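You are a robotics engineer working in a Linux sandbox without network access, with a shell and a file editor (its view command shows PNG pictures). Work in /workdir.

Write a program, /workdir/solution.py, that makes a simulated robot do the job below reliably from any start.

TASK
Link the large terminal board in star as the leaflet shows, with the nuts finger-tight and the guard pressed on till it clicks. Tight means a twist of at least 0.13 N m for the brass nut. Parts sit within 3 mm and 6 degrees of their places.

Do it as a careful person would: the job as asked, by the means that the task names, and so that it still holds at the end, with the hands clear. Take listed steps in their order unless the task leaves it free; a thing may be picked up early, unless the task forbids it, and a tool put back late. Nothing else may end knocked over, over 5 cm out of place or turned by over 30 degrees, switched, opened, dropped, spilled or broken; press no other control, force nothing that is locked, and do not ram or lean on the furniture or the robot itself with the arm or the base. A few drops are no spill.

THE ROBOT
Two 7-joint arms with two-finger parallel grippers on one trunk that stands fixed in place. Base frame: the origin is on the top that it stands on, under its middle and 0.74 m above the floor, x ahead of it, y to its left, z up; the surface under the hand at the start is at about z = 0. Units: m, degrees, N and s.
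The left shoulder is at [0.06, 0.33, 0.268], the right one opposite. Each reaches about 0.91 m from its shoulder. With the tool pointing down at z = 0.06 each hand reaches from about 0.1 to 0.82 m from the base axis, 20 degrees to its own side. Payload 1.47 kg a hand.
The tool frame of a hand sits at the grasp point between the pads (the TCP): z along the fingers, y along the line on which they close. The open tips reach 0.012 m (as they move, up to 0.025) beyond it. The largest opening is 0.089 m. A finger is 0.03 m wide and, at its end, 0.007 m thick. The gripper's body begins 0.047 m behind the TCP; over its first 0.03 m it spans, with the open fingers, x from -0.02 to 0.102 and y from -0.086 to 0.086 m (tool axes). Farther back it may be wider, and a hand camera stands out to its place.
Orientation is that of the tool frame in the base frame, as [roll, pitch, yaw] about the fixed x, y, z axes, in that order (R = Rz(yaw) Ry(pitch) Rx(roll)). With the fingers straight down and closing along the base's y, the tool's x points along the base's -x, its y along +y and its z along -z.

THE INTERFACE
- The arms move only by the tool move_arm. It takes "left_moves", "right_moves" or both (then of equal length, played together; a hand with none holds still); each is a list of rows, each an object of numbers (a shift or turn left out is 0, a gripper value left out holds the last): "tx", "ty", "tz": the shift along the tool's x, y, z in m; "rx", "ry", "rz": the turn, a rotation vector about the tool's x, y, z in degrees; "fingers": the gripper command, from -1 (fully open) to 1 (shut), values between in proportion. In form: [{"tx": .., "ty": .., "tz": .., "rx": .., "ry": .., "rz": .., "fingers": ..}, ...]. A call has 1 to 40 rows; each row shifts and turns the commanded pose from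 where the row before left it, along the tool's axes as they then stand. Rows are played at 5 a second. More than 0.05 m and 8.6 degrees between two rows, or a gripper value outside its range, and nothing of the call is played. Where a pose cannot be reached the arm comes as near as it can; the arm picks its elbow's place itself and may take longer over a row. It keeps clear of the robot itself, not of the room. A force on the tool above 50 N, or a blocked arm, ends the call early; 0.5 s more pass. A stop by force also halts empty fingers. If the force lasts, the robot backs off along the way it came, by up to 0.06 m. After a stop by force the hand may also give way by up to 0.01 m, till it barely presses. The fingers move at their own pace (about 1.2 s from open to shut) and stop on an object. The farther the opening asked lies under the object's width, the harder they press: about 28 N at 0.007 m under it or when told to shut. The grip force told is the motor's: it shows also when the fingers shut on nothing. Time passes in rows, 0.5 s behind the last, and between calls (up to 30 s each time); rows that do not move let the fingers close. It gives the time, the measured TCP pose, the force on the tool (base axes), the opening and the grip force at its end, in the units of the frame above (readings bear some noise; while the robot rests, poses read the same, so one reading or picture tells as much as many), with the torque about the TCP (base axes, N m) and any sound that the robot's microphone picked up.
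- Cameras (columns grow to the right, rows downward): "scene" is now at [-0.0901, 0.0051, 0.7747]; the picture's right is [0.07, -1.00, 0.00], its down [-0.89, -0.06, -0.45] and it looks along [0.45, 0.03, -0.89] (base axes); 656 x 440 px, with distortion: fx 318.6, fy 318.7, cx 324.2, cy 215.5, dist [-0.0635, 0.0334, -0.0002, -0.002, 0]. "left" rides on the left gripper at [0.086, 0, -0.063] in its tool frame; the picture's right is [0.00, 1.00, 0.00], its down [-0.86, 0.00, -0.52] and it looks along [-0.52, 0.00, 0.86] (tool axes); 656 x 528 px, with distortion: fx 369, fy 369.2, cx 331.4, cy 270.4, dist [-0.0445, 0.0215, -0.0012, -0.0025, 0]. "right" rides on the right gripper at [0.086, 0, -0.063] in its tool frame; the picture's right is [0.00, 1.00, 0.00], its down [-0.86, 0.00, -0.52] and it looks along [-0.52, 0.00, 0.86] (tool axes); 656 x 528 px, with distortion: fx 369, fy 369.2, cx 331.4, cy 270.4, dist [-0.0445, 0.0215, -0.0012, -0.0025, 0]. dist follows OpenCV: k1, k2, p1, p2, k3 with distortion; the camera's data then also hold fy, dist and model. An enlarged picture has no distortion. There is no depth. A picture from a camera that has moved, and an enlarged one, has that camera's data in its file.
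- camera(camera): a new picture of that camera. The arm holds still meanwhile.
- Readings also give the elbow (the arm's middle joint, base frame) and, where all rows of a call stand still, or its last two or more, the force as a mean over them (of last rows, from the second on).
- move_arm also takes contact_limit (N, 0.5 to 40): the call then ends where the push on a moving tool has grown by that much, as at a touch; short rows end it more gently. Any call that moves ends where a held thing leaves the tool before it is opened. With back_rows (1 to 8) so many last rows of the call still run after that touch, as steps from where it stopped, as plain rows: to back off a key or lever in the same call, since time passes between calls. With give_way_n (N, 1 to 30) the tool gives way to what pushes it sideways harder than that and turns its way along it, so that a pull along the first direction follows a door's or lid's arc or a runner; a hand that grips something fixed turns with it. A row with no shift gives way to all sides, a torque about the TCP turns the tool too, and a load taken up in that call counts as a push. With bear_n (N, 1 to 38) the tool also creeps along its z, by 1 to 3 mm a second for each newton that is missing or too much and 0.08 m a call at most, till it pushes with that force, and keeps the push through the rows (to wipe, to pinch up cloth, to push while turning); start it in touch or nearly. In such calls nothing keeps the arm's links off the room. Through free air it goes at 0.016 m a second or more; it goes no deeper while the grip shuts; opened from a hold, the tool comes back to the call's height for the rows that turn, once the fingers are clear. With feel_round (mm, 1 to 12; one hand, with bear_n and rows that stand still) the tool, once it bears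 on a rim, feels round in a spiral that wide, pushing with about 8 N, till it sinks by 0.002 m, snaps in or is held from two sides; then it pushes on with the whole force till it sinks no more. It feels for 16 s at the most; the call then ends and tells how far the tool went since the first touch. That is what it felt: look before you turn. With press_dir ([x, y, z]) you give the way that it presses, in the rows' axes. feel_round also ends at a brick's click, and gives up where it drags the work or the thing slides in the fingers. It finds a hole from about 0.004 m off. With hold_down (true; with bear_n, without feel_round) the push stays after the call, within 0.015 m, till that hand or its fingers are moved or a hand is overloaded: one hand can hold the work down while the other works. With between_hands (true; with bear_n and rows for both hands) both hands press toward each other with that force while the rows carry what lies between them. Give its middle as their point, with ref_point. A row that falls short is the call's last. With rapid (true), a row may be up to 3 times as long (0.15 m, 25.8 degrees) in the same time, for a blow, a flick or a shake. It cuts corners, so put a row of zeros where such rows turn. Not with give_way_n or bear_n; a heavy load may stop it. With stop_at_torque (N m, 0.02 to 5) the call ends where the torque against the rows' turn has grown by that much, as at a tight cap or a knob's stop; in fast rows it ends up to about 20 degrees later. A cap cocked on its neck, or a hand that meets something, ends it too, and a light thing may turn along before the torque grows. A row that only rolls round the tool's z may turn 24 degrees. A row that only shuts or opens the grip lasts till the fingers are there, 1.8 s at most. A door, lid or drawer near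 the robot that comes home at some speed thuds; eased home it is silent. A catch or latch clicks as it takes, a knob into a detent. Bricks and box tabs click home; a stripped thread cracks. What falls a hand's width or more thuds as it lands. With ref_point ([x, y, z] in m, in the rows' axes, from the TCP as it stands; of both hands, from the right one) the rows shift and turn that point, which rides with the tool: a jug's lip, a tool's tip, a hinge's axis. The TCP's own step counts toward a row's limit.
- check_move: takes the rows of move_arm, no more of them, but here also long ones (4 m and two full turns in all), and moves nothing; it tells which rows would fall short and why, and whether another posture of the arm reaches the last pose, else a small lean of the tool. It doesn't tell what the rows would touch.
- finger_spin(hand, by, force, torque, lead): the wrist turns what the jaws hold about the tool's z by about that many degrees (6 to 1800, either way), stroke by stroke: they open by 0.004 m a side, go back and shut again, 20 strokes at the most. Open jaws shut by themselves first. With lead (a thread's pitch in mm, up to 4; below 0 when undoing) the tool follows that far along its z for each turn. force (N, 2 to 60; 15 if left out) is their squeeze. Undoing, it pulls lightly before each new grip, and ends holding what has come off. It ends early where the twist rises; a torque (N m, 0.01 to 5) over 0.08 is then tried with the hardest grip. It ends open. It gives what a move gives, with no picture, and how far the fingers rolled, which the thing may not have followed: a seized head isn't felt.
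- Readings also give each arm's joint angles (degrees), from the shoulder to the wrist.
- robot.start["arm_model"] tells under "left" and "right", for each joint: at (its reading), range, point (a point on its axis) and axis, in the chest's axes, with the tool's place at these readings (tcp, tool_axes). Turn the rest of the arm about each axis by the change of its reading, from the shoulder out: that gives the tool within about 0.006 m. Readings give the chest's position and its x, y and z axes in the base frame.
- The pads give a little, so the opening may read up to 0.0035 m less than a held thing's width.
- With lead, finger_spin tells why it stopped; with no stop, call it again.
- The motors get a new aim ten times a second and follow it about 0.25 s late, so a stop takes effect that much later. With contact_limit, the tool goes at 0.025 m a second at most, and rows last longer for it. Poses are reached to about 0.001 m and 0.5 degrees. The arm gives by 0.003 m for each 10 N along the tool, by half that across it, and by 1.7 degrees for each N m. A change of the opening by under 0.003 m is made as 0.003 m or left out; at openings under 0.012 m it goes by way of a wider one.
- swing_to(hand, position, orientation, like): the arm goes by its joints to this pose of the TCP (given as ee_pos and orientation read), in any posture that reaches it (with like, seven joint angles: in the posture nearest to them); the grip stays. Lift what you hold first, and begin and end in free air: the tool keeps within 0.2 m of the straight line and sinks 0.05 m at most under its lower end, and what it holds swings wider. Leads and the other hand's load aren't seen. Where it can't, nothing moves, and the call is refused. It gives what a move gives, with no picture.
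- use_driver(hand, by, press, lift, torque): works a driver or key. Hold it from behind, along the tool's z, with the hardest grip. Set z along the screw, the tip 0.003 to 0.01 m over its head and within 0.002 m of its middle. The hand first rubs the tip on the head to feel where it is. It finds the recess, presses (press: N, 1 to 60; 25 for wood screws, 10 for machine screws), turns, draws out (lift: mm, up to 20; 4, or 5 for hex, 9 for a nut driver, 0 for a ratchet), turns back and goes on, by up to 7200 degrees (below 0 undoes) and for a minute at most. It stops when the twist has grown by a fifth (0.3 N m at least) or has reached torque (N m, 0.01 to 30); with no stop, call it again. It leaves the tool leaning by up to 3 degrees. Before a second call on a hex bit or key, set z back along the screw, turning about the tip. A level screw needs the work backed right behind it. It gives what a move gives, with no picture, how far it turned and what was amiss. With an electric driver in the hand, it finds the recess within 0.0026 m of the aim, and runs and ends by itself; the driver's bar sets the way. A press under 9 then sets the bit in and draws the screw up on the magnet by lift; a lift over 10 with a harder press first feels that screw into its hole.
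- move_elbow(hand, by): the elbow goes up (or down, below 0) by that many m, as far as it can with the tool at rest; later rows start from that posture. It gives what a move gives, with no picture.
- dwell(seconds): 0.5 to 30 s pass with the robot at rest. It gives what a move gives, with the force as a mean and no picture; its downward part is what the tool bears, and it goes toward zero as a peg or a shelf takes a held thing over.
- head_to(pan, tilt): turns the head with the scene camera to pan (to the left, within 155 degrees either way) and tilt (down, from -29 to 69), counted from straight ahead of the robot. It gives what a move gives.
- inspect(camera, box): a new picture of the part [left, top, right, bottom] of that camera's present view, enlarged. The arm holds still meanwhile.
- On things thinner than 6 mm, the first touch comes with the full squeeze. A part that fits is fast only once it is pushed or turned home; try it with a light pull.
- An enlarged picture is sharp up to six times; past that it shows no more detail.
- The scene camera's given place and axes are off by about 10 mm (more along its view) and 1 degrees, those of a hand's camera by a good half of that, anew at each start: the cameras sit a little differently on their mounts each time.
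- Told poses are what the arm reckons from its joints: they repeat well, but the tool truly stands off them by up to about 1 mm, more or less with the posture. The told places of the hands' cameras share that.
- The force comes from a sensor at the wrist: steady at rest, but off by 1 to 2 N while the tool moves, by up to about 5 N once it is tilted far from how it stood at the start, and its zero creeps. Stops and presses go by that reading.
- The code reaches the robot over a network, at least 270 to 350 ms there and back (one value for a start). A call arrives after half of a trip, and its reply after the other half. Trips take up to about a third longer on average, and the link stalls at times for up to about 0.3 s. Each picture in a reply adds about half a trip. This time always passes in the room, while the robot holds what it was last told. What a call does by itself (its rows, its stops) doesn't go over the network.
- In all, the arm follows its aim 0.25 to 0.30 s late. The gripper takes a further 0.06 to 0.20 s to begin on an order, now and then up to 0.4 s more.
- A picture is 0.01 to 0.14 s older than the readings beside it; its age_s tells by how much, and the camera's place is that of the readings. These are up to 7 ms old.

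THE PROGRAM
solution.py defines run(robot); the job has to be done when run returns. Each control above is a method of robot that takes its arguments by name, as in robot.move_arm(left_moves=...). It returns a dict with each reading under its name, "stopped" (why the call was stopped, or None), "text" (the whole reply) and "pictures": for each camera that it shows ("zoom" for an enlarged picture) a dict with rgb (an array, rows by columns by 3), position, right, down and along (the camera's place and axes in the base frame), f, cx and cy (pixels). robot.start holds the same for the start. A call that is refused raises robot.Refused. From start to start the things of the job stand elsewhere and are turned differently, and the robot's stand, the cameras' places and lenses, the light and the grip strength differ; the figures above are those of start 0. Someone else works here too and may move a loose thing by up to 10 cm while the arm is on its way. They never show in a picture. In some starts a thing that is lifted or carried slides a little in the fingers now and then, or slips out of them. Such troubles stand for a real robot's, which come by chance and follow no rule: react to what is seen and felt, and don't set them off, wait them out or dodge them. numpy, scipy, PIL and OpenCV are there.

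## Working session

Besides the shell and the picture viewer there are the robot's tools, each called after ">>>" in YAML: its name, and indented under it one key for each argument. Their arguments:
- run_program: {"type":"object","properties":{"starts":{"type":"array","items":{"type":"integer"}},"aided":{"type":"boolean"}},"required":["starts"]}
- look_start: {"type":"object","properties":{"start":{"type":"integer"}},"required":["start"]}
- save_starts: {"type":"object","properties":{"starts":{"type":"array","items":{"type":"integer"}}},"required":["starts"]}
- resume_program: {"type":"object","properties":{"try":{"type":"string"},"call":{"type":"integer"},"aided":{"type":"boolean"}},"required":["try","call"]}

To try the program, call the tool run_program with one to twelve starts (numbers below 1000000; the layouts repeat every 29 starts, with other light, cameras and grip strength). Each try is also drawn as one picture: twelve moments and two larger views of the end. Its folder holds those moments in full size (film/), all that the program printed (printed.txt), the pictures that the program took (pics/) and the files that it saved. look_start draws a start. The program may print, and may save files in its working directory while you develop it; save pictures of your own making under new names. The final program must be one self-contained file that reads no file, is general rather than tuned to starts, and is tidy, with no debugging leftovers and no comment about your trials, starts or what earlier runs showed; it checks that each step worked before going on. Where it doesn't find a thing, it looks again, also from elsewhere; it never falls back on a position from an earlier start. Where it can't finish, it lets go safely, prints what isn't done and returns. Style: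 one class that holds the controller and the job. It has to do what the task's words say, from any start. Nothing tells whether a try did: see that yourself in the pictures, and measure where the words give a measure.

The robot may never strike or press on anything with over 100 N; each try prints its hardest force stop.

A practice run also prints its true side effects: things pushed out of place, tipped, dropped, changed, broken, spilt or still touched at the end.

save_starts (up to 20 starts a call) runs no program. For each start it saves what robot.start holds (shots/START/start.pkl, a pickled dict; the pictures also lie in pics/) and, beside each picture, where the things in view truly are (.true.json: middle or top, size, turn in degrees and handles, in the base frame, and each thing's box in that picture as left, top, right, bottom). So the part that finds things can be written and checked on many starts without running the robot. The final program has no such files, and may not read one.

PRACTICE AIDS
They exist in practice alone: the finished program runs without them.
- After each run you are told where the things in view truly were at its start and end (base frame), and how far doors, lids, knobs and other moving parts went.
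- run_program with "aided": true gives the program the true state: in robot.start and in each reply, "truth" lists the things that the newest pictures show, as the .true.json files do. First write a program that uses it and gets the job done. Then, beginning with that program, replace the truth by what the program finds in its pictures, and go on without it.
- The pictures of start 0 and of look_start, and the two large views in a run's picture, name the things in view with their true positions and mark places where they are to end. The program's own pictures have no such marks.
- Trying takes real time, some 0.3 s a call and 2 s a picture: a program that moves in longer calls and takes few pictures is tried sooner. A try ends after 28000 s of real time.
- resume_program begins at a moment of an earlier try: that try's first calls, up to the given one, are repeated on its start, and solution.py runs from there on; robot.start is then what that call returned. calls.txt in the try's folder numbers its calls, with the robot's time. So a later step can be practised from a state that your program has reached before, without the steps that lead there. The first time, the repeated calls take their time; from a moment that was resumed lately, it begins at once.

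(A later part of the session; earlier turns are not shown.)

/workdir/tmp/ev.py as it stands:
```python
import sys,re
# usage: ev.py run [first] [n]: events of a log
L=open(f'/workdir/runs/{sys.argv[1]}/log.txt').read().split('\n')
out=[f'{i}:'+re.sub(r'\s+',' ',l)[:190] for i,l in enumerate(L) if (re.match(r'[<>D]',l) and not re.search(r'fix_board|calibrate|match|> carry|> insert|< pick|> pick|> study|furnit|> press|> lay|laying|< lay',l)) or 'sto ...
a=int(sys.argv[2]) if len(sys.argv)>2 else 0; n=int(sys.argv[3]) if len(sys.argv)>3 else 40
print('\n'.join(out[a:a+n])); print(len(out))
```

```bash
cd /workdir; for s in 172 173; do echo == $s; python3 tmp/ev.py 021_start$s 0 400 | grep -v -E 'settle|check_hold|insert|press_home|seen_at' | cut -c1-200 ; done
```

```text
== 172
32:> fit link [22.5 0. 45.5 90. 0. 0. ]
61:< plan_grasp link = left cost 16 gap 34 grip 0 [290.7 159.7 34. 179.8 0. 0. ] (0.9s)
66:< plan_grasp link = left cost 15 gap 34 grip 0 [ 290.5 160.1 34. -179.9 0. 0. ] (1.2s)
71: #63 t141 move_arm l [3] {'contact_limit': 20} [291.3 160.7 55.1 180. 0. -0.1] F [-0.1 -0.2 -0.1] g11.6 ['stopped in row 3 (left hand): the held thing left the tool; the commanded pose is no
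74:< take link = False (0.0s)
96:< study = [290.4 160.5 17.8 0.1 -0.1 0.2] err [ 0.4 0.5 -0.2] yaw 0.1 tilt 0 q [0.84, 0.91] (9.6s)
97:< plan_grasp link = left cost 28 gap 34 grip 0 [290.4 160.5 34.3 0.1 0. 0. ] (1.0s)
104:< take link = True (0.0s)
109:DROPPED link 7
110:< carry = None (0.0s)
133:< study = [290.3 160.3 17.9 41.9 -0.1 -0.1] err [ 0.3 0.3 -0.1] yaw -0.1 tilt 0 q [0.82, 0.89] (8.8s)
134:< plan_grasp link = left cost 47 gap 34 grip 0 [290.3 160.3 42.1 41.9 0. 0. ] (1.4s)
141:< take link = True (0.0s)
146:DROPPED link 12
147:< carry = None (0.1s)
170:< study = [ 360.7 81.6 22.9 -131.8 -21. 17.7] err [ 0.7 0.6 -0.1] yaw 0.2 tilt 153 q [0.73, 0.8] (9.8s)
171:< plan_grasp link = left cost 52 gap 34 grip 0 [356.8 84.3 38.7 54.7 0. -16.4] (1.4s)
178:< take link = True (0.0s)
183:< carry = [22.5 0. 50.5 90. 0. 0. ] (0.0s)
197:< fit = None [('link', [0.333, -0.05, 0.046], 90.0, 180)] (39.2s)
198:> fit barrier [-25. 22.5 60. 0. 0. 0. ]
204:< plan_grasp barrier = right cost 14 gap 16 grip 0 [ 252.5 -252.8 63. 179.7 0. 0. ] (1.0s)
210:< plan_grasp barrier = right cost 13 gap 16 grip 0 [ 253. -252.7 63. 179.7 0. 0. ] (1.0s)
216:< take barrier = True (0.0s)
221:DROPPED barrier 8
222:< carry = None (0.0s)
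245:< study = [ 251.8 10.1 36.4 89.9 0.2 -141.6] err [ 0.8 -0.9 0.4] yaw -0.1 tilt 142 q [0.68, 0.82] (7.5s)
246:< plan_grasp barrier = right cost 166 gap 45 grip 3 [252. 10.1 62.5 179.9 28. 0. ] (2.9s)
247:< drags 0
254:< take barrier = True (0.0s)
286:< study = [ 461. -239.3 2.5 9.7 -0.1 -89.9] err [ 0. -0.3 0.5] yaw 63.7 tilt 90 q [0.92, 0.92] (7.7s)
287:< plan_grasp barrier = right cost 96 gap 52 grip 3 [ 461. -239.3 24.9 99.7 0. 0. ] (0.3s)
294:< take barrier = True (0.0s)
326:< study = [ 464.1 -258.8 2.6 9.6 -0.1 -89.9] err [ 0.1 -0.8 0.6] yaw 67.6 tilt 90 q [0.92, 0.91] (7.6s)
327:< plan_grasp barrier = right cost 96 gap 52 grip 3 [ 464.1 -258.8 24.9 99.6 0. 0. ] (0.3s)
334:< take barrier = True (0.0s)
366:< study = [ 463.8 -259.2 2.4 9.7 -0.2 -89.9] err [-0.2 -0.2 0.4] yaw 67.7 tilt 90 q [0.92, 0.92] (7.9s)
367:< plan_grasp barrier = right cost 96 gap 52 grip 3 [ 463.8 -259.2 24.9 99.7 0. 0. ] (0.2s)
374:< take barrier = True (0.0s)
406:< study = [ 464.6 -259.4 2.4 9.8 0. -90.1] err [ 0.6 -0.4 0.4] yaw 67.8 tilt 90 q [0.92, 0.92] (8.0s)
407:< plan_grasp barrier = right cost 96 gap 52 grip 3 [ 464.6 -259.4 24.9 99.8 0. 0. ] (0.2s)
414:< take barrier = True (0.0s)
446:< study = [ 464.3 -259. 2.3 9.7 -0.1 -90.1] err [ 0.3 -1. 0.3] yaw 67.7 tilt 90 q [0.91, 0.91] (5.7s)
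447:< plan_grasp barrier = right cost 96 gap 52 grip 3 [ 464.3 -259. 24.9 99.7 0. 0. ] (0.2s)
454:< take barrier = True (0.0s)
486:< study = [ 463.6 -259.5 2.3 9.7 0.2 -89.9] err [ 0.6 -0.5 0.3] yaw 67.7 tilt 90 q [0.91, 0.92] (5.8s)
487:< plan_grasp barrier = right cost 97 gap 52 grip 3 [ 463.6 -259.5 24.9 99.7 0. 0. ] (0.2s)
494:< take barrier = True (0.0s)
526:< study = [ 463.6 -259.3 2.2 9.4 -0.1 -89.9] err [ 0.6 -0.3 0.2] yaw 67.4 tilt 90 q [0.91, 0.92] (7.4s)
527:< plan_grasp barrier = right cost 97 gap 52 grip 3 [ 463.6 -259.3 24.9 99.4 0. 0. ] (0.2s)
534:< take barrier = True (0.0s)
544:< FAILED barrier the barrier could not be fitted
545:> fit barrier [-25. -22.5 60. 0. 0. 0. ]
547:< plan_grasp barrier = right cost 25 gap 16 grip 0 [ 250.8 -308.9 66. 179.8 -15. 0. ] (0.7s)
553:< plan_grasp barrier = right cost 22 gap 16 grip 0 [ 251.2 -309. 66. 179.8 -15. 0. ] (0.7s)
559:< take barrier = True (0.0s)
564:DROPPED barrier 5
565:< carry = None (0.0s)
588:< study = [ 249.8 -169.7 17.8 3.5 -3.1 129.2] err [-0.2 -0.7 0.8] yaw 3.5 tilt 129 q [0.51, 0.75] (5.9s)
589:< plan_grasp barrier = right cost 201 gap 52 grip 3 [ 248.1 -164.4 43.2 90.5 43.9 -4.2] (1.2s)
590:< drags 0
597:< take barrier = True (0.0s)
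629:< study = [ 410.9 -337.7 2.5 -0.3 -0.2 90.3] err [-0.1 -0.7 0.5] yaw 0.7 tilt 90 q [0.92, 0.92] (6.9s)
630:< plan_grasp barrier = right cost 90 gap 52 grip 1 [ 410.7 -361.1 28.5 -90.3 44. 0. ] (0.2s)
637:< take barrier = True (0.0s)
642:< carry = [-25. -22.5 60. 0. 0. 0. ] (0.1s)
650: #631 t1145 move_arm r [10] {'bear_n': 14, 'feel_round': 3} [ 285.6 -100.2 84. 89.8 -48.6 0.4] F [-1.1 0.9 1.8] g40.0 ['the right tool went since the first touch: [0.0004, -0.0041, -0.014]',
665:< fit = None [('barrier', [0.464, -0.258, 0.002], 32.0, 90), ('barrier', [0.285, -0.072, 0.06], 90.0, 0)] (16.8s)
666:> fit guard [22.5 0. 54.5 90. 0. 0. ]
668:< plan_grasp guard = right cost 33 gap 43 grip 0 [ 253.3 -198.4 38.5 -176.7 0. 0. ] (0.9s)
673:< plan_grasp guard = right cost 22 gap 43 grip 0 [ 255.1 -205.9 38.5 -172.9 0. 0. ] (0.5s)
679:< take guard = True (0.0s)
684:DROPPED guard 5
685:< carry = None (0.0s)
708:< study = [ 190.7 -185.5 15.9 145.9 0.1 179.6] err [ 0.7 -0.5 -0.1] yaw -0.1 tilt 180 q [0.78, 0.83] (8.7s)
709:< plan_grasp guard = right cost 100 gap 43 grip 1 [ 219.6 -205.1 48.5 -34.1 0. 0. ] (0.2s)
716:< take guard = True (0.0s)
749:< study = [ 361.4 -230. 16.1 -170.5 0. 178.7] err [0.4 0. 0.1] yaw -0.5 tilt 180 q [0.85, 0.84] (8.3s)
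750:< plan_grasp guard = right cost 75 gap 43 grip 1 [ 361.4 -230. 48.6 -170.5 0. 0. ] (0.2s)
757:< take guard = True (0.0s)
761: #731 t1316 move_arm r [12] [ 378.3 -245.1 156.4 -169.9 0. -20.3] F [-0.2 0.4 0.2] g20.4 ['heard: thud', 'stopped in row 6 (right hand): the held thing left the tool; the commanded pose is n
787:< study = [ 366.6 -227.6 15.9 7.1 -0.1 179.3] err [ 0.6 -0.6 -0.1] yaw 0.1 tilt 180 q [0.87, 0.84] (9.7s)
788:< plan_grasp guard = right cost 75 gap 43 grip 1 [ 366.6 -227.6 48.4 -172.9 0. 0. ] (0.2s)
795:< take guard = True (0.0s)
828:< study = [ 396.9 -223.3 15.9 9.9 -0. 178.6] err [-0.1 -0.3 -0.1] yaw -0.1 tilt 180 q [0.89, 0.85] (8.3s)
829:< plan_grasp guard = right cost 75 gap 43 grip 1 [ 396.9 -223.3 48.4 -170.1 0. 0. ] (0.1s)
836:< take guard = True (0.0s)
869:< study = [ 397.1 -223.6 15.9 -170.4 0.1 -179.5] err [ 0.1 -0.6 -0.1] yaw -0.4 tilt 180 q [0.88, 0.85] (7.0s)
870:< plan_grasp guard = right cost 75 gap 43 grip 1 [ 397.1 -223.6 48.4 -170.4 0. 0. ] (0.1s)
877:< take guard = True (0.0s)
910:< study = [ 396.6 -221.3 15.7 -170.4 0. -178.9] err [ 0.6 -0.3 -0.3] yaw -0.4 tilt 180 q [0.88, 0.85] (9.3s)
911:< plan_grasp guard = right cost 75 gap 43 grip 1 [ 396.6 -221.3 48.2 -170.4 0. 0. ] (0.2s)
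918:< take guard = True (0.0s)
950:< study = [ 396.7 -222.1 15.7 9.6 -0.1 179.7] err [-0.3 -0.1 -0.3] yaw -0.4 tilt 180 q [0.89, 0.85] (9.5s)
951:< plan_grasp guard = right cost 75 gap 43 grip 1 [ 396.7 -222.1 48.2 -170.4 0. 0. ] (0.2s)
958:< take guard = True (0.0s)
991:< study = [ 401.8 -251.4 17.8 14.1 -2.2 -89.9] err [-0.2 -0.4 -0.2] yaw 0.1 tilt 90 q [0.9, 0.79] (10.0s)
992:< plan_grasp guard = right cost 75 gap 43 grip 2 [ 401.8 -251.4 50.3 -165.9 0. 0. ] (0.2s)
999:< take guard = True (0.0s)
1009:< FAILED guard the guard could not be fitted
111
== 173
31:> fit link [22.5 0. 45.5 90. 0. 0. ]
54:< plan_grasp link = left cost 33 gap 34 grip 0 [197.6 211.5 37. 179.5 -15. 0. ] (0.9s)
59:< plan_grasp link = left cost 32 gap 34 grip 0 [196.6 209.6 37. 179.7 -15. 0. ] (0.8s)
65:< take link = True (0.0s)
70:DROPPED link 6
71:< carry = None (0.1s)
94:< study = [194.8 213.4 7.7 83.6 -0.2 0.1] err [-0.2 -0.6 -0.3] yaw -0.4 tilt 0 q [0.82, 0.89] (8.0s)
100:< plan_grasp link = right cost 143 gap 34 grip 1 [199.2 252.7 32.9 -96.4 15. 0. ] (1.6s)
107:< take link = True (0.0s)
139:< study = [ 425.9 -265. 1.8 -170.2 0.1 -0.7] err [-0.1 -0. -0.2] yaw -0.2 tilt 0 q [0.76, 0.9] (11.6s)
140:< plan_grasp link = right cost 20 gap 34 grip 0 [ 425.9 -265. 25.8 -170.2 0. 0. ] (0.1s)
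147:< take link = True (0.0s)
152:DROPPED link 10
153:< carry = None (0.1s)
176:< study = [ 435.7 -265. 1.7 89.5 -0.3 -0.3] err [-0.3 0. -0.3] yaw -0.5 tilt 0 q [0.79, 0.89] (9.1s)
177:< plan_grasp link = right cost 19 gap 34 grip 0 [ 435.7 -265. 25.8 -90.5 0. 0. ] (0.1s)
184:< take link = True (0.0s)
189:< carry = [ 22.5 0. 50.5 -90. 0. 0. ] (0.1s)
203:< fit = None [('link', [0.232, 0.0, 0.046], -90.0, 0)] (37.1s)
204:> fit barrier [-25. 22.5 60. 0. 0. 0. ]
206:< plan_grasp barrier = right cost 43 gap 16 grip 0 [ 156.5 -200.9 66. 179.2 -15. 0. ] (0.7s)
212:< plan_grasp barrier = right cost 39 gap 16 grip 0 [ 157.6 -201.8 66. 179.5 -15. 0. ] (0.6s)
218:< take barrier = True (0.0s)
223:DROPPED barrier 6
224:< carry = None (0.0s)
247:< study = [150.2 -59.6 36.5 -90.4 -0.4 -38.7] err [-0.8 0.4 0.5] yaw -0.4 tilt 38 q [0.71, 0.81] (7.6s)
248:< plan_grasp barrier = right cost 146 gap 9 grip 0 [ 172.6 -74.4 64.6 -100.3 11.7 -39.7] (2.8s)
255:< take barrier = True (0.0s)
260:< carry = [-25. 22.5 60. 180. 0. 0. ] (0.0s)
268: #250 t498 move_arm r [10] {'bear_n': 14, 'feel_round': 3} [ 171.2 24.4 95.5 -179.5 14.7 0.3] F [-1. -1.1 1.2] g4.1 ['the right tool went since the first touch: [0.0012, 0.0002, 0.0002]', 's
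287:< fit = None [('barrier', [0.185, 0.022, 0.06], 90.0, 0), ('barrier', [0.145, -0.258, 0.03], -90.0, 0)] (13.0s)
288:> fit barrier [-25. -22.5 60. 0. 0. 0. ]
298:< plan_grasp barrier = right cost 50 gap 16 grip 0 [ 161.3 -257. 67.1 179.1 -28. 0. ] (0.8s)
312:< plan_grasp barrier = right cost 49 gap 16 grip 0 [ 162.9 -258.3 67.1 179.5 -28. 0. ] (0.7s)
318:< take barrier = True (0.0s)
323:DROPPED barrier 8
324:< carry = None (0.0s)
347:< study = [148.9 -86.1 40.2 -80.2 -0.5 -91.2] err [-1.1 0.9 0.2] yaw -34.2 tilt 91 q [0.72, 0.87] (7.6s)
348:< plan_grasp barrier = right cost 95 gap 52 grip 1 [160.1 -84.2 65.6 9.8 44. 0. ] (1.1s)
355:< take barrier = True (0.0s)
362:< carry = None (0.3s)
395:< study = [ 342.3 -390.4 1.6 169.4 -0.1 89.6] err [-0.7 -0.4 -0.4] yaw 67.4 tilt 90 q [0.92, 0.92] (6.8s)
396:< plan_grasp barrier = right cost 84 gap 52 grip 1 [ 345.5 -373.3 28.5 79.4 44. -0. ] (0.1s)
403:< take barrier = True (0.0s)
410:< carry = None (0.2s)
414: #381 t694 move_arm r [35] [ 345.7 -375.8 156.4 139.3 -0.2 -0.4] F [0. 0.4 0. ] g29.9 ['heard: thud', 'stopped in row 15 (right hand): the held thing left the tool; the commanded pose is now
440:< study = [ 349.1 -341.4 1.8 27.1 -0.2 -90. ] err [-0.9 -0.4 -0.2] yaw -33.9 tilt 90 q [0.94, 0.9] (5.7s)
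441:< plan_grasp barrier = right cost 94 gap 52 grip 1 [ 341.2 -325.9 28.5 117.1 44. 0. ] (0.1s)
448:< take barrier = True (0.0s)
455:< carry = None (0.1s)
486:< study = [ 341. -397.6 1.8 170. 0.3 89.9] err [-1. 0.4 -0.2] yaw 13.0 tilt 90 q [0.92, 0.92] (5.6s)
487:< plan_grasp barrier = right cost 82 gap 52 grip 1 [ 344. -380.5 28.5 80. 44. 0. ] (0.1s)
494:< take barrier = True (0.0s)
501:< carry = None (0.1s)
532:< study = [ 340.1 -398.8 1.5 170.8 0.3 89.9] err [-0.9 0.2 -0.5] yaw 22.8 tilt 90 q [0.91, 0.92] (6.8s)
533:< plan_grasp barrier = right cost 84 gap 52 grip 1 [ 342.9 -381.6 28.5 80.8 44. 0. ] (0.1s)
541:< take barrier = False (0.0s)
563:< study = [ 290.8 -418.6 1.6 166.6 0. 90. ] err [-1.2 0.4 -0.4] yaw 32.6 tilt 90 q [0.91, 0.92] (7.0s)
564:< plan_grasp barrier = right cost 84 gap 52 grip 1 [ 294.8 -401.7 28.5 76.6 44. -0. ] (0.1s)
571:< take barrier = True (0.0s)
578:< carry = None (0.2s)
609:< study = [ 325.1 -446.3 1.8 160.2 -0. 89.8] err [-0.9 -0.3 -0.2] yaw 7.2 tilt 90 q [0.91, 0.92] (6.2s)
610:< plan_grasp barrier = right cost 82 gap 52 grip 1 [ 331. -430. 28.5 70.2 44. 0. ] (0.1s)
617:< take barrier = True (0.0s)
624:< carry = None (0.2s)
628: #596 t1026 move_arm r [35] [ 330.8 -429.6 156.4 78.5 36.1 0.2] F [-0.9 -0.3 -0.2] g29.9 ['stopped in row 6 (right hand): the held thing left the tool; the commanded pose is now the measured
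654:< study = [ 402.5 -468.9 20. -99.1 89.9 -71.2] err [-0.5 -0.9 -0. ] yaw -72.1 tilt 90 q [0.93, 0.93] (7.0s)
655:< plan_grasp barrier = right cost 95 gap 16 grip 2 [ 402.5 -468.9 57. 152.1 0. 0. ] (0.5s)
662:< take barrier = True (0.0s)
673:< FAILED barrier dev: search cut short
674:> fit guard [22.5 0. 54.5 90. 0. 0. ]
676:< plan_grasp guard = right cost 6 gap 43 grip 0 [ 293.6 -278.3 38.5 -154.7 0. 0. ] (0.3s)
681:< plan_grasp guard = right cost 1 gap 43 grip 0 [ 296.1 -274.4 38.5 -152.8 0. 0. ] (0.2s)
687:< take guard = True (0.0s)
692:DROPPED guard 12
693:< carry = None (0.0s)
716:< study = [223.5 8.7 59.8 86.7 3. -25.8] err [-0.5 0.7 -0.2] yaw -0.3 tilt 27 q [0.67, 0.65] (8.7s)
717:< plan_grasp guard = right cost 287 gap 43 grip 1 [209.4 9.2 89.1 -91.8 0. 25.7] (2.5s)
718:< drags 0
723:< take guard = False (0.0s)
745:< study = [224.8 9. 59.8 86.6 2.5 -22.5] err [-0.2 1. -0.2] yaw -0.4 tilt 23 q [0.67, 0.68] (8.4s)
755:< plan_grasp guard = right cost 158 gap 43 grip 1 [213.6 51. 91.1 -98.2 -13.8 23.2] (2.5s)
756:< drags 0
763:< take guard = True (0.0s)
795:< study = [ 293.4 -244.8 14.9 -160.2 0.6 0.7] err [-0.6 0.2 -1.1] yaw -1.2 tilt 0 q [0.91, 0.78] (9.9s)
796:< plan_grasp guard = right cost 5 gap 43 grip 0 [ 293.4 -244.8 37.9 -160.2 0. 0. ] (0.2s)
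803:< take guard = True (0.0s)
808:< carry = [ 22.5 0. 54.5 -90. 0. 0. ] (0.0s)
818:< fit = None [('guard', [0.231, 0.002, 0.055], -91.0, 3)] (34.3s)
102
```

```bash
cd /workdir; for s in 170 171; do echo == $s; python3 tmp/ev.py 021_start$s 0 400 | grep -v -E 'settle|check_hold|insert|press_home|seen_at' | cut -c1-200 | sed '/fit barrier/,$d'; done; grep -n -i -B6 -A3 'force' runs/021_start169/log.txt | grep -v changed | grep -i -B6 -A3 'limit of\|above 50\|overload\|N)' | cut -c1-260 | head -30
```

```text
== 170
31:> fit link [22.5 0. 45.5 90. 0. 0. ]
54:< plan_grasp link = left cost 15 gap 34 grip 0 [ 340.5 210.1 34. -179.9 0. 0. ] (0.6s)
59:< plan_grasp link = left cost 14 gap 34 grip 0 [ 339.5 210.1 34. -179.6 0. 0. ] (0.8s)
65:< take link = True (0.0s)
70:DROPPED link 19
71:< carry = None (0.1s)
94:< study = [363.8 42.7 49.2 81.9 3.7 13.7] err [-0.2 0.7 0.2] yaw -0.1 tilt 166 q [0.71, 0.75] (8.8s)
95:< plan_grasp link = left cost 150 gap 34 grip 1 [373.4 69. 71.3 77.4 -14.6 14.2] (1.2s)
102:< take link = True (0.0s)
134:< study = [167.5 33.3 1.7 109.8 0. -0. ] err [-0.5 0.3 -0.3] yaw 0.8 tilt 180 q [0.79, 0.9] (12.1s)
135:< plan_grasp link = left cost 20 gap 34 grip 0 [167.5 33.3 25.8 109.8 0. 0. ] (0.2s)
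142:< take link = True (0.0s)
147:DROPPED link 9
148:< carry = None (0.1s)
171:< study = [313.5 11.5 50.9 99.1 -0.1 -0.5] err [-0.5 0.5 -0.1] yaw 0.1 tilt 0 q [0.66, 0.73] (9.8s)
172:< plan_grasp link = left cost 226 gap 34 grip 0 [313.5 11.5 75. 99.1 0. 0. ] (3.2s)
173:< drags 0
179:< take link = False (0.0s)
201:< study = [313.6 11.6 50.6 99.1 -0.1 -0. ] err [-0.4 0.6 -0.4] yaw 0.1 tilt 0 q [0.64, 0.73] (10.1s)
202:< plan_grasp link = left cost 238 gap 34 grip 0 [313.6 11.6 74.8 -80.9 0. 0. ] (3.3s)
203:< drags 0
209:< take link = False (0.0s)
231:< study = [313.5 11.6 50.7 -80.9 0.1 0.2] err [-0.5 0.6 -0.3] yaw 0.1 tilt 0 q [0.65, 0.73] (9.5s)
232:< plan_grasp link = left cost 272 gap 34 grip 0 [313.5 11.6 74.9 -80.9 0. 0. ] (3.2s)
238:< take link = False (0.0s)
260:< study = [313.6 11.6 50.9 99.1 -0.2 -0. ] err [-0.4 0.6 -0.1] yaw 0.1 tilt 0 q [0.65, 0.73] (9.7s)
261:< plan_grasp link = left cost 273 gap 34 grip 0 [313.6 11.6 75.1 99.1 0. 0. ] (3.4s)
262:< drags 0
268:< take link = False (0.0s)
290:< study = [313.3 11.7 50.8 99.2 -0.1 -0.2] err [-0.7 0.7 -0.2] yaw 0.2 tilt 0 q [0.65, 0.73] (10.1s)
291:< plan_grasp link = left cost 282 gap 34 grip 1 [309.8 33.4 72.9 99.2 0. 0. ] (3.4s)
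292:< drags 0
298:< take link = False (0.0s)
320:< study = [313.5 11.8 50.9 -80.9 0.1 0.1] err [-0.5 0.8 -0.1] yaw 0.1 tilt 0 q [0.66, 0.74] (9.6s)
321:< plan_grasp link = left cost 282 gap 34 grip 1 [317. -10. 72.8 99.1 0. 0. ] (3.5s)
327:< take link = False (0.0s)
328:< FAILED link dev: search cut short
== 171
32:> fit link [22.5 0. 45.5 90. 0. 0. ]
55:< plan_grasp link = left cost 15 gap 34 grip 0 [339.6 210.8 34. 180. 0. 0. ] (0.6s)
60:< plan_grasp link = left cost 14 gap 34 grip 0 [339.3 209.7 34. 179.9 0. 0. ] (0.6s)
66:< take link = True (0.0s)
71:DROPPED link 17
72:< carry = None (0.1s)
95:< study = [ 400.8 128.4 25.2 -118.3 -24. 12. ] err [-0.2 0.4 1.2] yaw -0.3 tilt 153 q [0.76, 0.8] (9.3s)
96:< plan_grasp link = left cost 65 gap 34 grip 0 [399.9 135.8 44.3 63.7 14.7 -11.3] (1.4s)
103:< take link = True (0.0s)
108:DROPPED link 12
109:< carry = None (0.0s)
132:< study = [364.1 -1.1 45. 89.9 -0.1 44. ] err [-0.9 0.9 -0. ] yaw -0.1 tilt 45 q [0.73, 0.76] (8.9s)
133:< plan_grasp link = left cost 317 gap 30 grip 5 [364.1 -1.1 68. 89.9 0. 0. ] (5.5s)
134:< drags 0
140:< take link = False (0.0s)
162:< study = [364.1 -1.2 45. -90.1 0. -45.3] err [-0.9 0.8 -0. ] yaw -0.1 tilt 45 q [0.72, 0.77] (10.2s)
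163:< plan_grasp link = left cost 325 gap 30 grip 3 [364.2 20.8 68. 89.9 0. 0. ] (4.6s)
164:< drags 0
170:< take link = False (0.0s)
192:< study = [364.2 -1.1 44.9 -90.1 0.1 -45.4] err [-0.8 0.9 -0.1] yaw -0.1 tilt 45 q [0.72, 0.78] (9.8s)
193:< plan_grasp link = left cost 325 gap 30 grip 3 [364.2 -23.1 67.9 89.9 0. 0. ] (4.2s)
199:< take link = False (0.0s)
221:< study = [364.2 -1. 45. -90.1 0.1 -43.3] err [-0.8 1. 0. ] yaw -0.1 tilt 45 q [0.72, 0.77] (9.9s)
222:< plan_grasp link = left cost 327 gap 30 grip 3 [364.2 -1. 68. -90.1 0. 0. ] (4.0s)
223:< drags 0
229:< take link = False (0.0s)
251:< study = [364. -1. 45. -90.1 0.2 -43.7] err [-1. 1. 0.] yaw -0.1 tilt 45 q [0.73, 0.77] (9.5s)
252:< plan_grasp link = left cost 325 gap 30 grip 3 [364.1 21. 68.1 -90.1 0. 0. ] (4.1s)
253:< drags 0
258:< take link = False (0.0s)
280:< study = [364.3 -1.2 45.3 89.9 0. 45.6] err [-0.7 0.8 0.3] yaw -0.1 tilt 45 q [0.72, 0.77] (9.7s)
281:< plan_grasp link = left cost 325 gap 30 grip 5 [364.2 -23.2 68.3 -90.1 0. 0. ] (4.3s)
287:< take link = False (0.0s)
309:< study = [364.3 -1.1 45.2 -90.1 0.1 -43.5] err [-0.7 0.9 0.2] yaw -0.1 tilt 45 q [0.73, 0.77] (10.1s)
310:< plan_grasp link = left cost 336 gap 30 grip 3 [364.4 44.9 68.3 -90.1 0. 0. ] (4.4s)
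311:< drags 0
316:< take link = False (0.0s)
317:< FAILED link dev: search cut short
```

```bash
cd /workdir; for s in 167 168 169; do echo == $s; python3 tmp/ev.py 021_start$s 0 400 | grep -v -E 'settle|check_hold|insert|press_home|seen_at' | cut -c1-170; done
```

```text
== 167
32:> fit link [22.5 0. 45.5 90. 0. 0. ]
63:< plan_grasp link = left cost 17 gap 34 grip 0 [340.7 59.7 34. 179.7 0. 0. ] (1.3s)
68:< plan_grasp link = left cost 15 gap 34 grip 0 [339.7 59.6 34. 179.7 0. 0. ] (1.3s)
74:< take link = True (0.0s)
79:DROPPED link 3
80:< carry = None (0.1s)
103:< study = [340.2 56. 18.1 -25.6 0.1 0.3] err [-0.8 -0. 0.1] yaw -0.6 tilt 0 q [0.79, 0.89] (9.3s)
104:< plan_grasp link = left cost 46 gap 34 grip 0 [340.2 56. 42.2 154.4 0. 0. ] (0.7s)
111:< take link = True (0.0s)
116:DROPPED link 3
117:< carry = None (0.0s)
140:< study = [340.9 54.9 18.1 -29. 0.1 0.5] err [-0.1 -0.1 0.1] yaw 0.0 tilt 0 q [0.8, 0.9] (8.8s)
141:< plan_grasp link = left cost 48 gap 34 grip 0 [340.9 54.9 42.2 151. 0. 0. ] (0.8s)
148:< take link = True (0.0s)
153:< carry = [22.5 0. 50.5 90. 0. 0. ] (0.1s)
167:< fit = None [('link', [0.382, -0.15, 0.046], -90.0, 0)] (27.8s)
168:> fit barrier [-25. 22.5 60. 0. 0. 0. ]
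174:< plan_grasp barrier = right cost 0 gap 16 grip 0 [ 293.3 -351.9 63. 179.1 0. 0. ] (1.0s)
180:< plan_grasp barrier = right cost 0 gap 16 grip 0 [ 293.5 -351.8 63. 179.9 0. 0. ] (1.2s)
186:< take barrier = True (0.0s)
191:DROPPED barrier 2
192:< carry = None (0.0s)
215:< study = [ 324.4 -310. 6. -61.6 -6.5 -93.4] err [-1.6 0. 1. ] yaw -61.6 tilt 93 q [0.87, 0.91] (7.9s)
216:< plan_grasp barrier = right cost 294 gap 60 grip 4 [ 325.5 -309.4 27.9 118. 0. 3.4] (0.9s)
217:< drags 53 18 [ 325.5 -310.5 33. 179.7 0. 0. ] [ 43.4 -11.9]
244:< study = [ 340. -315.1 2.8 117.7 0.4 89.8] err [-1. -0.1 0.8] yaw 68.7 tilt 90 q [0.9, 0.9] (7.8s)
245:< plan_grasp barrier = right cost 120 gap 45 grip 3 [ 340. -315.1 24.9 -152.3 0. 0. ] (0.4s)
252:< take barrier = True (0.0s)
284:< study = [ 462.9 -400.6 3.1 169.9 0.2 -89.9] err [-1.1 0.4 1.1] yaw 67.9 tilt 90 q [0.91, 0.91] (7.0s)
285:< plan_grasp barrier = right cost 88 gap 52 grip 1 [ 459.9 -417.7 28.5 -100.1 44. 0. ] (0.3s)
292:< take barrier = True (0.0s)
297:< carry = [-25. 22.5 60. 180. 0. 0. ] (0.1s)
319:< fit = None [('barrier', [0.335, -0.128, 0.06], 90.0, 0), ('barrier', [0.295, -0.408, 0.03], -90.0, 0)] (29.5s)
320:> fit barrier [-25. -22.5 60. 0. 0. 0. ]
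322:< plan_grasp barrier = right cost 3 gap 16 grip 0 [ 293.3 -408. 63. 179.3 0. 0. ] (0.8s)
328:< plan_grasp barrier = right cost 1 gap 16 grip 0 [ 293.5 -406.8 63. 179.9 0. 0. ] (0.8s)
334:< take barrier = True (0.0s)
339:DROPPED barrier 7
340:< carry = None (0.0s)
363:< study = [ 310.5 -287.1 9. -175.7 1.4 75. ] err [-1.5 0.9 0. ] yaw 4.3 tilt 75 q [0.8, 0.9] (7.8s)
364:< plan_grasp barrier = right cost 116 gap 52 grip 3 [ 311.4 -299.1 31. 94.3 0. 0. ] (0.9s)
371:< take barrier = True (0.0s)
403:< study = [ 463.7 -396.6 3.1 169.4 -0.2 90. ] err [-1.3 0.4 1.1] yaw 67.4 tilt 90 q [0.91, 0.92] (6.8s)
404:< plan_grasp barrier = right cost 81 gap 52 grip 1 [ 466.9 -379.5 28.5 79.4 44. -0. ] (0.2s)
411:< take barrier = True (0.0s)
416:< carry = [-25. -22.5 60. 0. 0. 0. ] (0.0s)
424: #396 t721 move_arm r [10] {'bear_n': 14, 'feel_round': 3} [ 334.9 -200.1 76.8 90.1 -47.9 0. ] F [-0.9 0. 1.9] g39.9 ['the right tool went since the first touch: [0.0
439:< fit = None [('barrier', [0.335, -0.128, 0.06], 90.0, 0), ('barrier', [0.335, -0.172, 0.06], -90.0, 0)] (18.6s)
440:> fit guard [22.5 0. 54.5 90. 0. 0. ]
462:< plan_grasp guard = right cost 2 gap 43 grip 0 [ 354.5 -521.2 38.5 174.2 0. 0. ] (0.2s)
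467:< plan_grasp guard = right cost 1 gap 43 grip 0 [ 355.5 -519.2 38.5 174.3 0. 0. ] (0.1s)
473:< take guard = True (0.0s)
478:DROPPED guard 6
479:< carry = None (0.0s)
502:< study = [ 351.2 -403.6 15.6 -98.5 0. -90.1] err [-1.8 0.4 0.6] yaw -0.5 tilt 90 q [0.84, 0.78] (7.3s)
503:< plan_grasp guard = right cost 75 gap 43 grip 2 [ 351.2 -403.6 48.1 -98.5 0. 0. ] (0.1s)
510:< take guard = True (0.0s)
542:< study = [ 459.8 -411.5 15.5 169.4 -0. -0.2] err [-1.2 0.5 -0.5] yaw -0.6 tilt 0 q [0.9, 0.71] (7.1s)
543:< plan_grasp guard = right cost 5 gap 43 grip 0 [ 459.8 -411.5 38.5 169.4 0. 0. ] (0.3s)
550:< take guard = True (0.0s)
555:< carry = [ 22.5 0. 54.5 -90. 0. 0. ] (0.1s)
565:< fit = None [('guard', [0.383, -0.15, 0.053], 90.0, 0)] (17.6s)
79
== 168
32:> fit link [22.5 0. 45.5 90. 0. 0. ]
55:< plan_grasp link = left cost 16 gap 34 grip 0 [289.9 159.2 34. 179.9 0. 0. ] (1.3s)
60:< plan_grasp link = left cost 15 gap 34 grip 0 [ 290.1 159.9 34. -179.7 0. 0. ] (1.2s)
66:< take link = True (0.0s)
71:DROPPED link 16
72:< carry = None (0.1s)
95:< study = [325. 80.6 32.9 91.7 28.8 -89.6] err [ 0. -0.4 -0.1] yaw 0.7 tilt 90 q [0.73, 0.74] (8.8s)
96:< plan_grasp link = left cost 87 gap 15 grip 2 [324.4 102.6 49.8 91.5 0. 0. ] (1.0s)
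103:< take link = True (0.0s)
155:< study = [438. 215.2 2. 164.6 0.3 0.6] err [ 1. 0.2 -0. ] yaw 0.6 tilt 180 q [0.79, 0.89] (11.8s)
156:< plan_grasp link = left cost 15 gap 34 grip 0 [438. 215.2 25.8 164.6 0. 0. ] (0.1s)
163:< take link = True (0.0s)
169:DROPPED link 4
170:< carry = None (0.1s)
205:< study = [410.1 148.1 2. 101.2 -0.1 0.1] err [0.1 0.1 0. ] yaw 0.2 tilt 180 q [0.85, 0.89] (10.1s)
206:< plan_grasp link = left cost 19 gap 34 grip 0 [410.1 148.1 25.8 101.2 0. 0. ] (0.2s)
213:< take link = True (0.0s)
218:< carry = [22.5 0. 50.5 90. 0. 0. ] (0.1s)
232:< fit = None [('link', [0.333, -0.05, 0.046], 90.0, 180)] (39.6s)
233:> fit barrier [-25. 22.5 60. 0. 0. 0. ]
239:< plan_grasp barrier = right cost 14 gap 16 grip 0 [ 252.7 -253.2 63. 179.6 0. 0. ] (1.1s)
245:< plan_grasp barrier = right cost 13 gap 16 grip 0 [ 252.4 -252.9 63. 180. 0. 0. ] (1.0s)
251:< take barrier = True (0.0s)
256:DROPPED barrier 5
257:< carry = None (0.0s)
280:< study = [ 321.1 -128.9 32.5 -90.5 47.6 -90.4] err [-0.9 -0.9 0.5] yaw 89.5 tilt 90 q [0.67, 0.83] (7.3s)
285:< plan_grasp barrier = left cost 148 gap 60 grip 4 [ 321.1 -129.1 58.6 89.7 28. 0. ] (1.5s)
292:< take barrier = True (0.0s)
337:< study = None q [] (3.0s)
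367:< study = None q [0.46, 0.38] (8.2s)
394:< study = None q [0.58, 0.45] (6.3s)
450:< study = [336.3 378.7 2.8 10.7 -0.8 91.1] err [ 0.3 -0.3 0.8] yaw 63.7 tilt 90 q [0.93, 0.92] (5.6s)
451:< plan_grasp barrier = left cost 81 gap 52 grip 1 [339.6 361.6 28.5 -79.3 44. 0. ] (0.1s)
458:< take barrier = True (0.0s)
463:< carry = [-25. 22.5 60. 180. 0. 0. ] (0.0s)
471: #472 t896 move_arm l [10] {'bear_n': 14, 'feel_round': 3} [285. -2.3 77.1 -90.8 -49.4 0.4] F [ 0.3 -0.5 0.7] g40.0 ['the left tool went since the first touch: [-0.00
486:< fit = None [('barrier', [0.285, -0.028, 0.06], 90.0, 0), ('barrier', [0.245, -0.308, 0.03], -90.0, 0)] (37.2s)
487:> fit barrier [-25. -22.5 60. 0. 0. 0. ]
493:< plan_grasp barrier = right cost 22 gap 16 grip 0 [ 251.1 -309.2 66. 179.6 -15. 0. ] (0.8s)
499:< plan_grasp barrier = right cost 22 gap 16 grip 0 [ 250.4 -309. 66. 180. -15. 0. ] (0.8s)
505:< take barrier = True (0.0s)
510:DROPPED barrier 8
511:< carry = None (0.0s)
534:< study = [ 259.8 -107.4 43.9 116.5 19.5 56.6] err [-0.2 -0.4 0.9] yaw 26.5 tilt 59 q [0.72, 0.87] (6.3s)
535:< plan_grasp barrier = right cost 205 gap 52 grip 3 [ 251.3 -102.2 67.9 -135.6 40.9 26.2] (2.8s)
536:< drags 0
543:< take barrier = True (0.0s)
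547: #535 t1021 move_arm r [16] [ 335.7 -193.1 153.7 -105. 24.3 11.7] F [-0.6 -0.3 0. ] g29.9 ['heard: thud', 'stopped in row 9 (right hand): the held thing left the tool
561:< study = None q [0.35] (5.6s)
588:< study = [ 538.7 -220.9 2.8 91.9 -0.1 -89.9] err [-1.3 -0.9 0.8] yaw -1.1 tilt 90 q [0.88, 0.91] (7.6s)
589:< plan_grasp barrier = right cost 79 gap 52 grip 1 [ 521.3 -221.5 28.5 -178.1 44. 0. ] (0.2s)
596:< take barrier = True (0.0s)
601:< carry = [-25. -22.5 60. 180. 0. 0. ] (0.0s)
609: #595 t1154 move_arm r [10] {'bear_n': 14, 'feel_round': 3} [285. -99.9 76.9 90.2 -49.8 0.1] F [-0.3 -0.2 1.7] g40.0 ['the right tool went since the first touch: [-0.
624:< fit = None [('barrier', [0.285, -0.028, 0.06], 90.0, 0), ('barrier', [0.285, -0.072, 0.06], 90.0, 0)] (25.8s)
625:> fit guard [22.5 0. 54.5 90. 0. 0. ]
627:< plan_grasp guard = right cost 28 gap 43 grip 0 [ 143.5 -171.7 41.5 -59.8 -15. 0. ] (0.5s)
632:< plan_grasp guard = right cost 23 gap 43 grip 0 [ 141.9 -170.5 41.5 -60.2 -15. 0. ] (0.4s)
638:< take guard = True (0.0s)
643:DROPPED guard 3
644:< carry = None (0.0s)
667:< study = [ 154.4 -160.6 14.9 -38.7 -0.1 0.3] err [-0.6 -0.6 -1.1] yaw 0.3 tilt 0 q [0.9, 0.71] (10.3s)
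668:< plan_grasp guard = right cost 32 gap 43 grip 0 [ 154.4 -160.6 37.9 -38.7 0. 0. ] (0.7s)
676:< take guard = False (0.0s)
702:< study = [ 78.2 -133.7 15.3 144.6 0.1 -0.9] err [-0.8 -0.7 -0.7] yaw -0.4 tilt 0 q [0.89, 0.76] (8.3s)
703:< plan_grasp guard = right cost 35 gap 43 grip 0 [ 78.2 -133.7 38.3 144.6 0. 0. ] (0.7s)
710:< take guard = True (0.0s)
713: #693 t1327 move_arm r [20] [ 244.3 -78.9 146.9 -133.4 -0.3 0.8] F [-0.8 -0.9 0.2] g20.9 ['stopped in row 14 (right hand): the held thing left the tool; the commanded
714:< carry = None (0.0s)
737:< study = None q [0.5, 0.54] (9.7s)
780:< study = [ 71.1 -42.5 15.1 76. 0.2 0.4] err [-0.9 -0.5 0.1] yaw -0.0 tilt 90 q [0.84, 0.76] (9.1s)
785:< plan_grasp guard = left cost 66 gap 43 grip 0 [ 60.9 -83.2 38.3 76. 0. 0. ] (1.1s)
792:< take guard = True (0.0s)
797:< carry = [22.5 0. 54.5 90. 0. 0. ] (0.0s)
854:< study = [405.8 203.6 15.6 -19.2 -0.2 -90.1] err [-0.2 -0.4 0.6] yaw 0.8 tilt 90 q [0.9, 0.78] (9.0s)
855:< plan_grasp guard = left cost 75 gap 43 grip 2 [405.8 203.6 48.1 160.8 0. 0. ] (0.1s)
862:< take guard = True (0.0s)
866: #844 t1642 move_arm l [12] [412.9 200.6 157. 160.7 0. -9.2] F [ 0.6 -0.2 -0.2] g20.9 ['stopped in row 5 (left hand): the held thing left the tool; the commanded pose
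892:< study = [386.3 169.9 18.5 148.9 -0.1 14.5] err [ 0.3 -0.1 -0.5] yaw -0.1 tilt 14 q [0.88, 0.78] (8.3s)
893:< plan_grasp guard = left cost 35 gap 43 grip 0 [389.3 174.9 40.8 149. -0. 14.5] (0.3s)
900:< take guard = True (0.0s)
905:< carry = [22.5 0. 54.5 90. 0. 0. ] (0.0s)
915:< fit = None [('guard', [0.333, -0.05, 0.053], 90.0, 0)] (63.2s)
104
== 169
31:> fit link [22.5 0. 45.5 90. 0. 0. ]
54:< plan_grasp link = left cost 17 gap 34 grip 0 [242.5 159. 34. 179.6 0. 0. ] (0.9s)
59:< plan_grasp link = left cost 15 gap 34 grip 0 [ 239.9 160.3 34. -179.8 0. 0. ] (1.2s)
65:< take link = True (0.0s)
70:DROPPED link 16
71:< carry = None (0.1s)
94:< study = [234.9 114.8 1.9 5.9 0.1 0.3] err [-0.1 -0.2 -0.1] yaw -0.1 tilt 180 q [0.78, 0.88] (9.6s)
95:< plan_grasp link = left cost 212 gap 34 grip 0 [234.9 114.8 25.8 5.9 0. 0. ] (0.7s)
96:< drags 22 13 [235.5 106.5 27.5 89.5 0. 0. ] [ 43.4 -12. ]
100: #97 t214 move_arm l [16] {'bear_n': 4} [240.2 105.7 28.7 89.7 0. -0.1] F [-0.7 0.6 0.9] g0.0 ['stops so far: 1, the hardest at 50 N', 'stopped in row 4 (left hand): 
123:< study = [235.8 114.4 1.9 5.9 0. 0.2] err [-0.2 0.4 -0.1] yaw -0.1 tilt 180 q [0.79, 0.88] (8.2s)
124:< plan_grasp link = left cost 213 gap 34 grip 0 [235.8 114.4 25.8 5.9 0. 0. ] (1.0s)
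125:< drags 22 23 [199.5 109.5 27.4 89.5 0. 0. ] [ 43.4 -12. ]
152:< study = [266.5 102.1 1.9 5.4 -0. 0.3] err [ 0.5 0.1 -0.1] yaw 0.4 tilt 180 q [0.82, 0.9] (9.7s)
153:< plan_grasp link = left cost 114 gap 34 grip 1 [300.4 105.3 25.8 5.4 0. 0. ] (0.5s)
158: #167 t340 move_arm l [1] [301.3 104.8 28.1 5.4 -0.1 -0.1] F [ 0. -0.3 0.7] g12.0 ['stops so far: 1, the hardest at 50 N', 'stopped in row 1 (left hand): the held thi
161:< take link = False (0.0s)
183:< study = [266.8 100.1 1.7 5.1 0.1 0.6] err [-0.2 0.1 -0.3] yaw 0.1 tilt 180 q [0.82, 0.9] (9.1s)
184:< plan_grasp link = left cost 125 gap 27 grip 1 [ 300.7 103.2 25.8 -174.9 0. 0. ] (0.4s)
191:< take link = True (0.0s)
223:< study = [357.5 222.9 1.7 159.9 0.1 0.5] err [ 0.5 0.9 -0.3] yaw -0.1 tilt 180 q [0.79, 0.89] (9.6s)
224:< plan_grasp link = left cost 20 gap 34 grip 0 [357.5 222.9 25.8 159.9 0. 0. ] (0.2s)
231:< take link = True (0.0s)
236:DROPPED link 7
237:< carry = None (0.0s)
260:< study = [321.9 211.1 1.8 -69.5 0. 0.2] err [-0.1 0.1 -0.2] yaw 0.5 tilt 0 q [0.81, 0.89] (9.5s)
261:< plan_grasp link = left cost 32 gap 34 grip 0 [321.9 211.1 25.8 110.5 0. 0. ] (0.2s)
268:< take link = True (0.0s)
273:< carry = [22.5 0. 50.5 90. 0. 0. ] (0.1s)
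280: #292 t577 move_arm l [10] {'bear_n': 14, 'feel_round': 3} [283. -49.4 67.6 90.1 0. -0.1] F [-0.2 -0.1 1. ] g22.1 ['the left tool went since the first touch: [0.0, 0.
288:< fit = None [('link', [0.283, -0.05, 0.046], -90.0, 0)] (67.8s)
289:> fit barrier [-25. 22.5 60. 0. 0. 0. ]
295:< plan_grasp barrier = right cost 24 gap 16 grip 0 [ 200.6 -253.3 66. 179.1 -15. 0. ] (0.8s)
301:< plan_grasp barrier = right cost 23 gap 16 grip 0 [ 201.2 -253.7 66. 179.4 -15. 0. ] (0.8s)
307:< take barrier = True (0.0s)
312:DROPPED barrier 5
313:< carry = None (0.0s)
336:< study = [ 222.5 -126.7 35.4 -0.6 -0. -42.1] err [ 0.5 -1.7 0.4] yaw -0.6 tilt 42 q [0.72, 0.85] (6.7s)
337:< plan_grasp barrier = right cost 174 gap 52 grip 3 [ 222.6 -121.3 60.8 89.4 44. 0. ] (2.0s)
338:< drags 0
345:< take barrier = True (0.0s)
377:< study = [ 343.7 -267.5 24.2 10.1 -0. -0. ] err [ 0.7 -1.5 0.2] yaw -0.9 tilt 0 q [0.84, 0.92] (7.3s)
378:< plan_grasp barrier = right cost 5 gap 16 grip 0 [ 343.7 -267.5 57.2 -169.9 0. 0. ] (0.8s)
385:< take barrier = True (0.0s)
390:< carry = [-25. 22.5 60. 180. 0. 0. ] (0.0s)
413:< fit = None [('barrier', [0.235, -0.028, 0.06], -90.0, 0), ('barrier', [0.195, -0.308, 0.03], -90.0, 0)] (19.5s)
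414:> fit barrier [-25. -22.5 60. 0. 0. 0. ]
416:< plan_grasp barrier = right cost 31 gap 16 grip 0 [ 208.1 -309.6 66. 179. -15. 0. ] (0.4s)
422:< plan_grasp barrier = right cost 29 gap 16 grip 0 [ 209.3 -309.8 66. 179.5 -15. 0. ] (0.4s)
428:< take barrier = True (0.0s)
433:DROPPED barrier 4
434:< carry = None (0.0s)
457:< study = [ 208.2 -206. 2.5 178.2 0.3 90.2] err [ 0.2 -1. 0.5] yaw 60.2 tilt 90 q [0.89, 0.93] (5.4s)
458:< plan_grasp barrier = right cost 124 gap 52 grip 3 [ 208.2 -206. 24.9 88.2 0. 0. ] (0.5s)
465:< take barrier = True (0.0s)
497:< study = [ 346.4 -282. 2.5 -170.2 -0. -89.8] err [ 0.4 -1. 0.5] yaw 67.8 tilt 90 q [0.92, 0.92] (6.7s)
498:< plan_grasp barrier = right cost 82 gap 52 grip 1 [ 349.4 -299.1 28.5 -80.2 44. 0. ] (0.2s)
505:< take barrier = True (0.0s)
511:< carry = [-25. -22.5 60. 180. 0. 0. ] (0.1s)
519: #504 t973 move_arm r [10] {'bear_n': 14, 'feel_round': 3} [234.5 -97.5 78.5 89.5 -48.1 0.5] F [-0.8 -1.7 2. ] g39.9 ['the right tool went since the first touch: [0.0
534:< fit = None [('barrier', [0.235, -0.028, 0.06], -90.0, 0), ('barrier', [0.235, -0.072, 0.06], -90.0, 0)] (14.9s)
535:> fit guard [22.5 0. 54.5 90. 0. 0. ]
537:< plan_grasp guard = right cost 8 gap 43 grip 0 [ 81.8 -115. 38.5 139.1 0. 0. ] (0.7s)
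542:< plan_grasp guard = right cost 5 gap 43 grip 0 [ 82. -115.4 38.5 139. 0. 0. ] (0.7s)
548:< take guard = True (0.0s)
553:DROPPED guard 3
554:< carry = None (0.0s)
581:< study = [ 80.7 -110.9 14.8 -20.1 0.1 0.5] err [ 0.7 -0.9 -1.2] yaw -0.1 tilt 0 q [0.87, 0.66] (8.9s)
582:< plan_grasp guard = right cost 13 gap 43 grip 0 [ 80.7 -110.9 37.8 159.9 0. 0. ] (0.9s)
589:< take guard = True (0.0s)
594:< carry = [ 22.5 0. 54.5 -90. 0. 0. ] (0.0s)
604:< fit = None [('guard', [0.283, -0.052, 0.055], -90.0, 3)] (12.7s)
89
```

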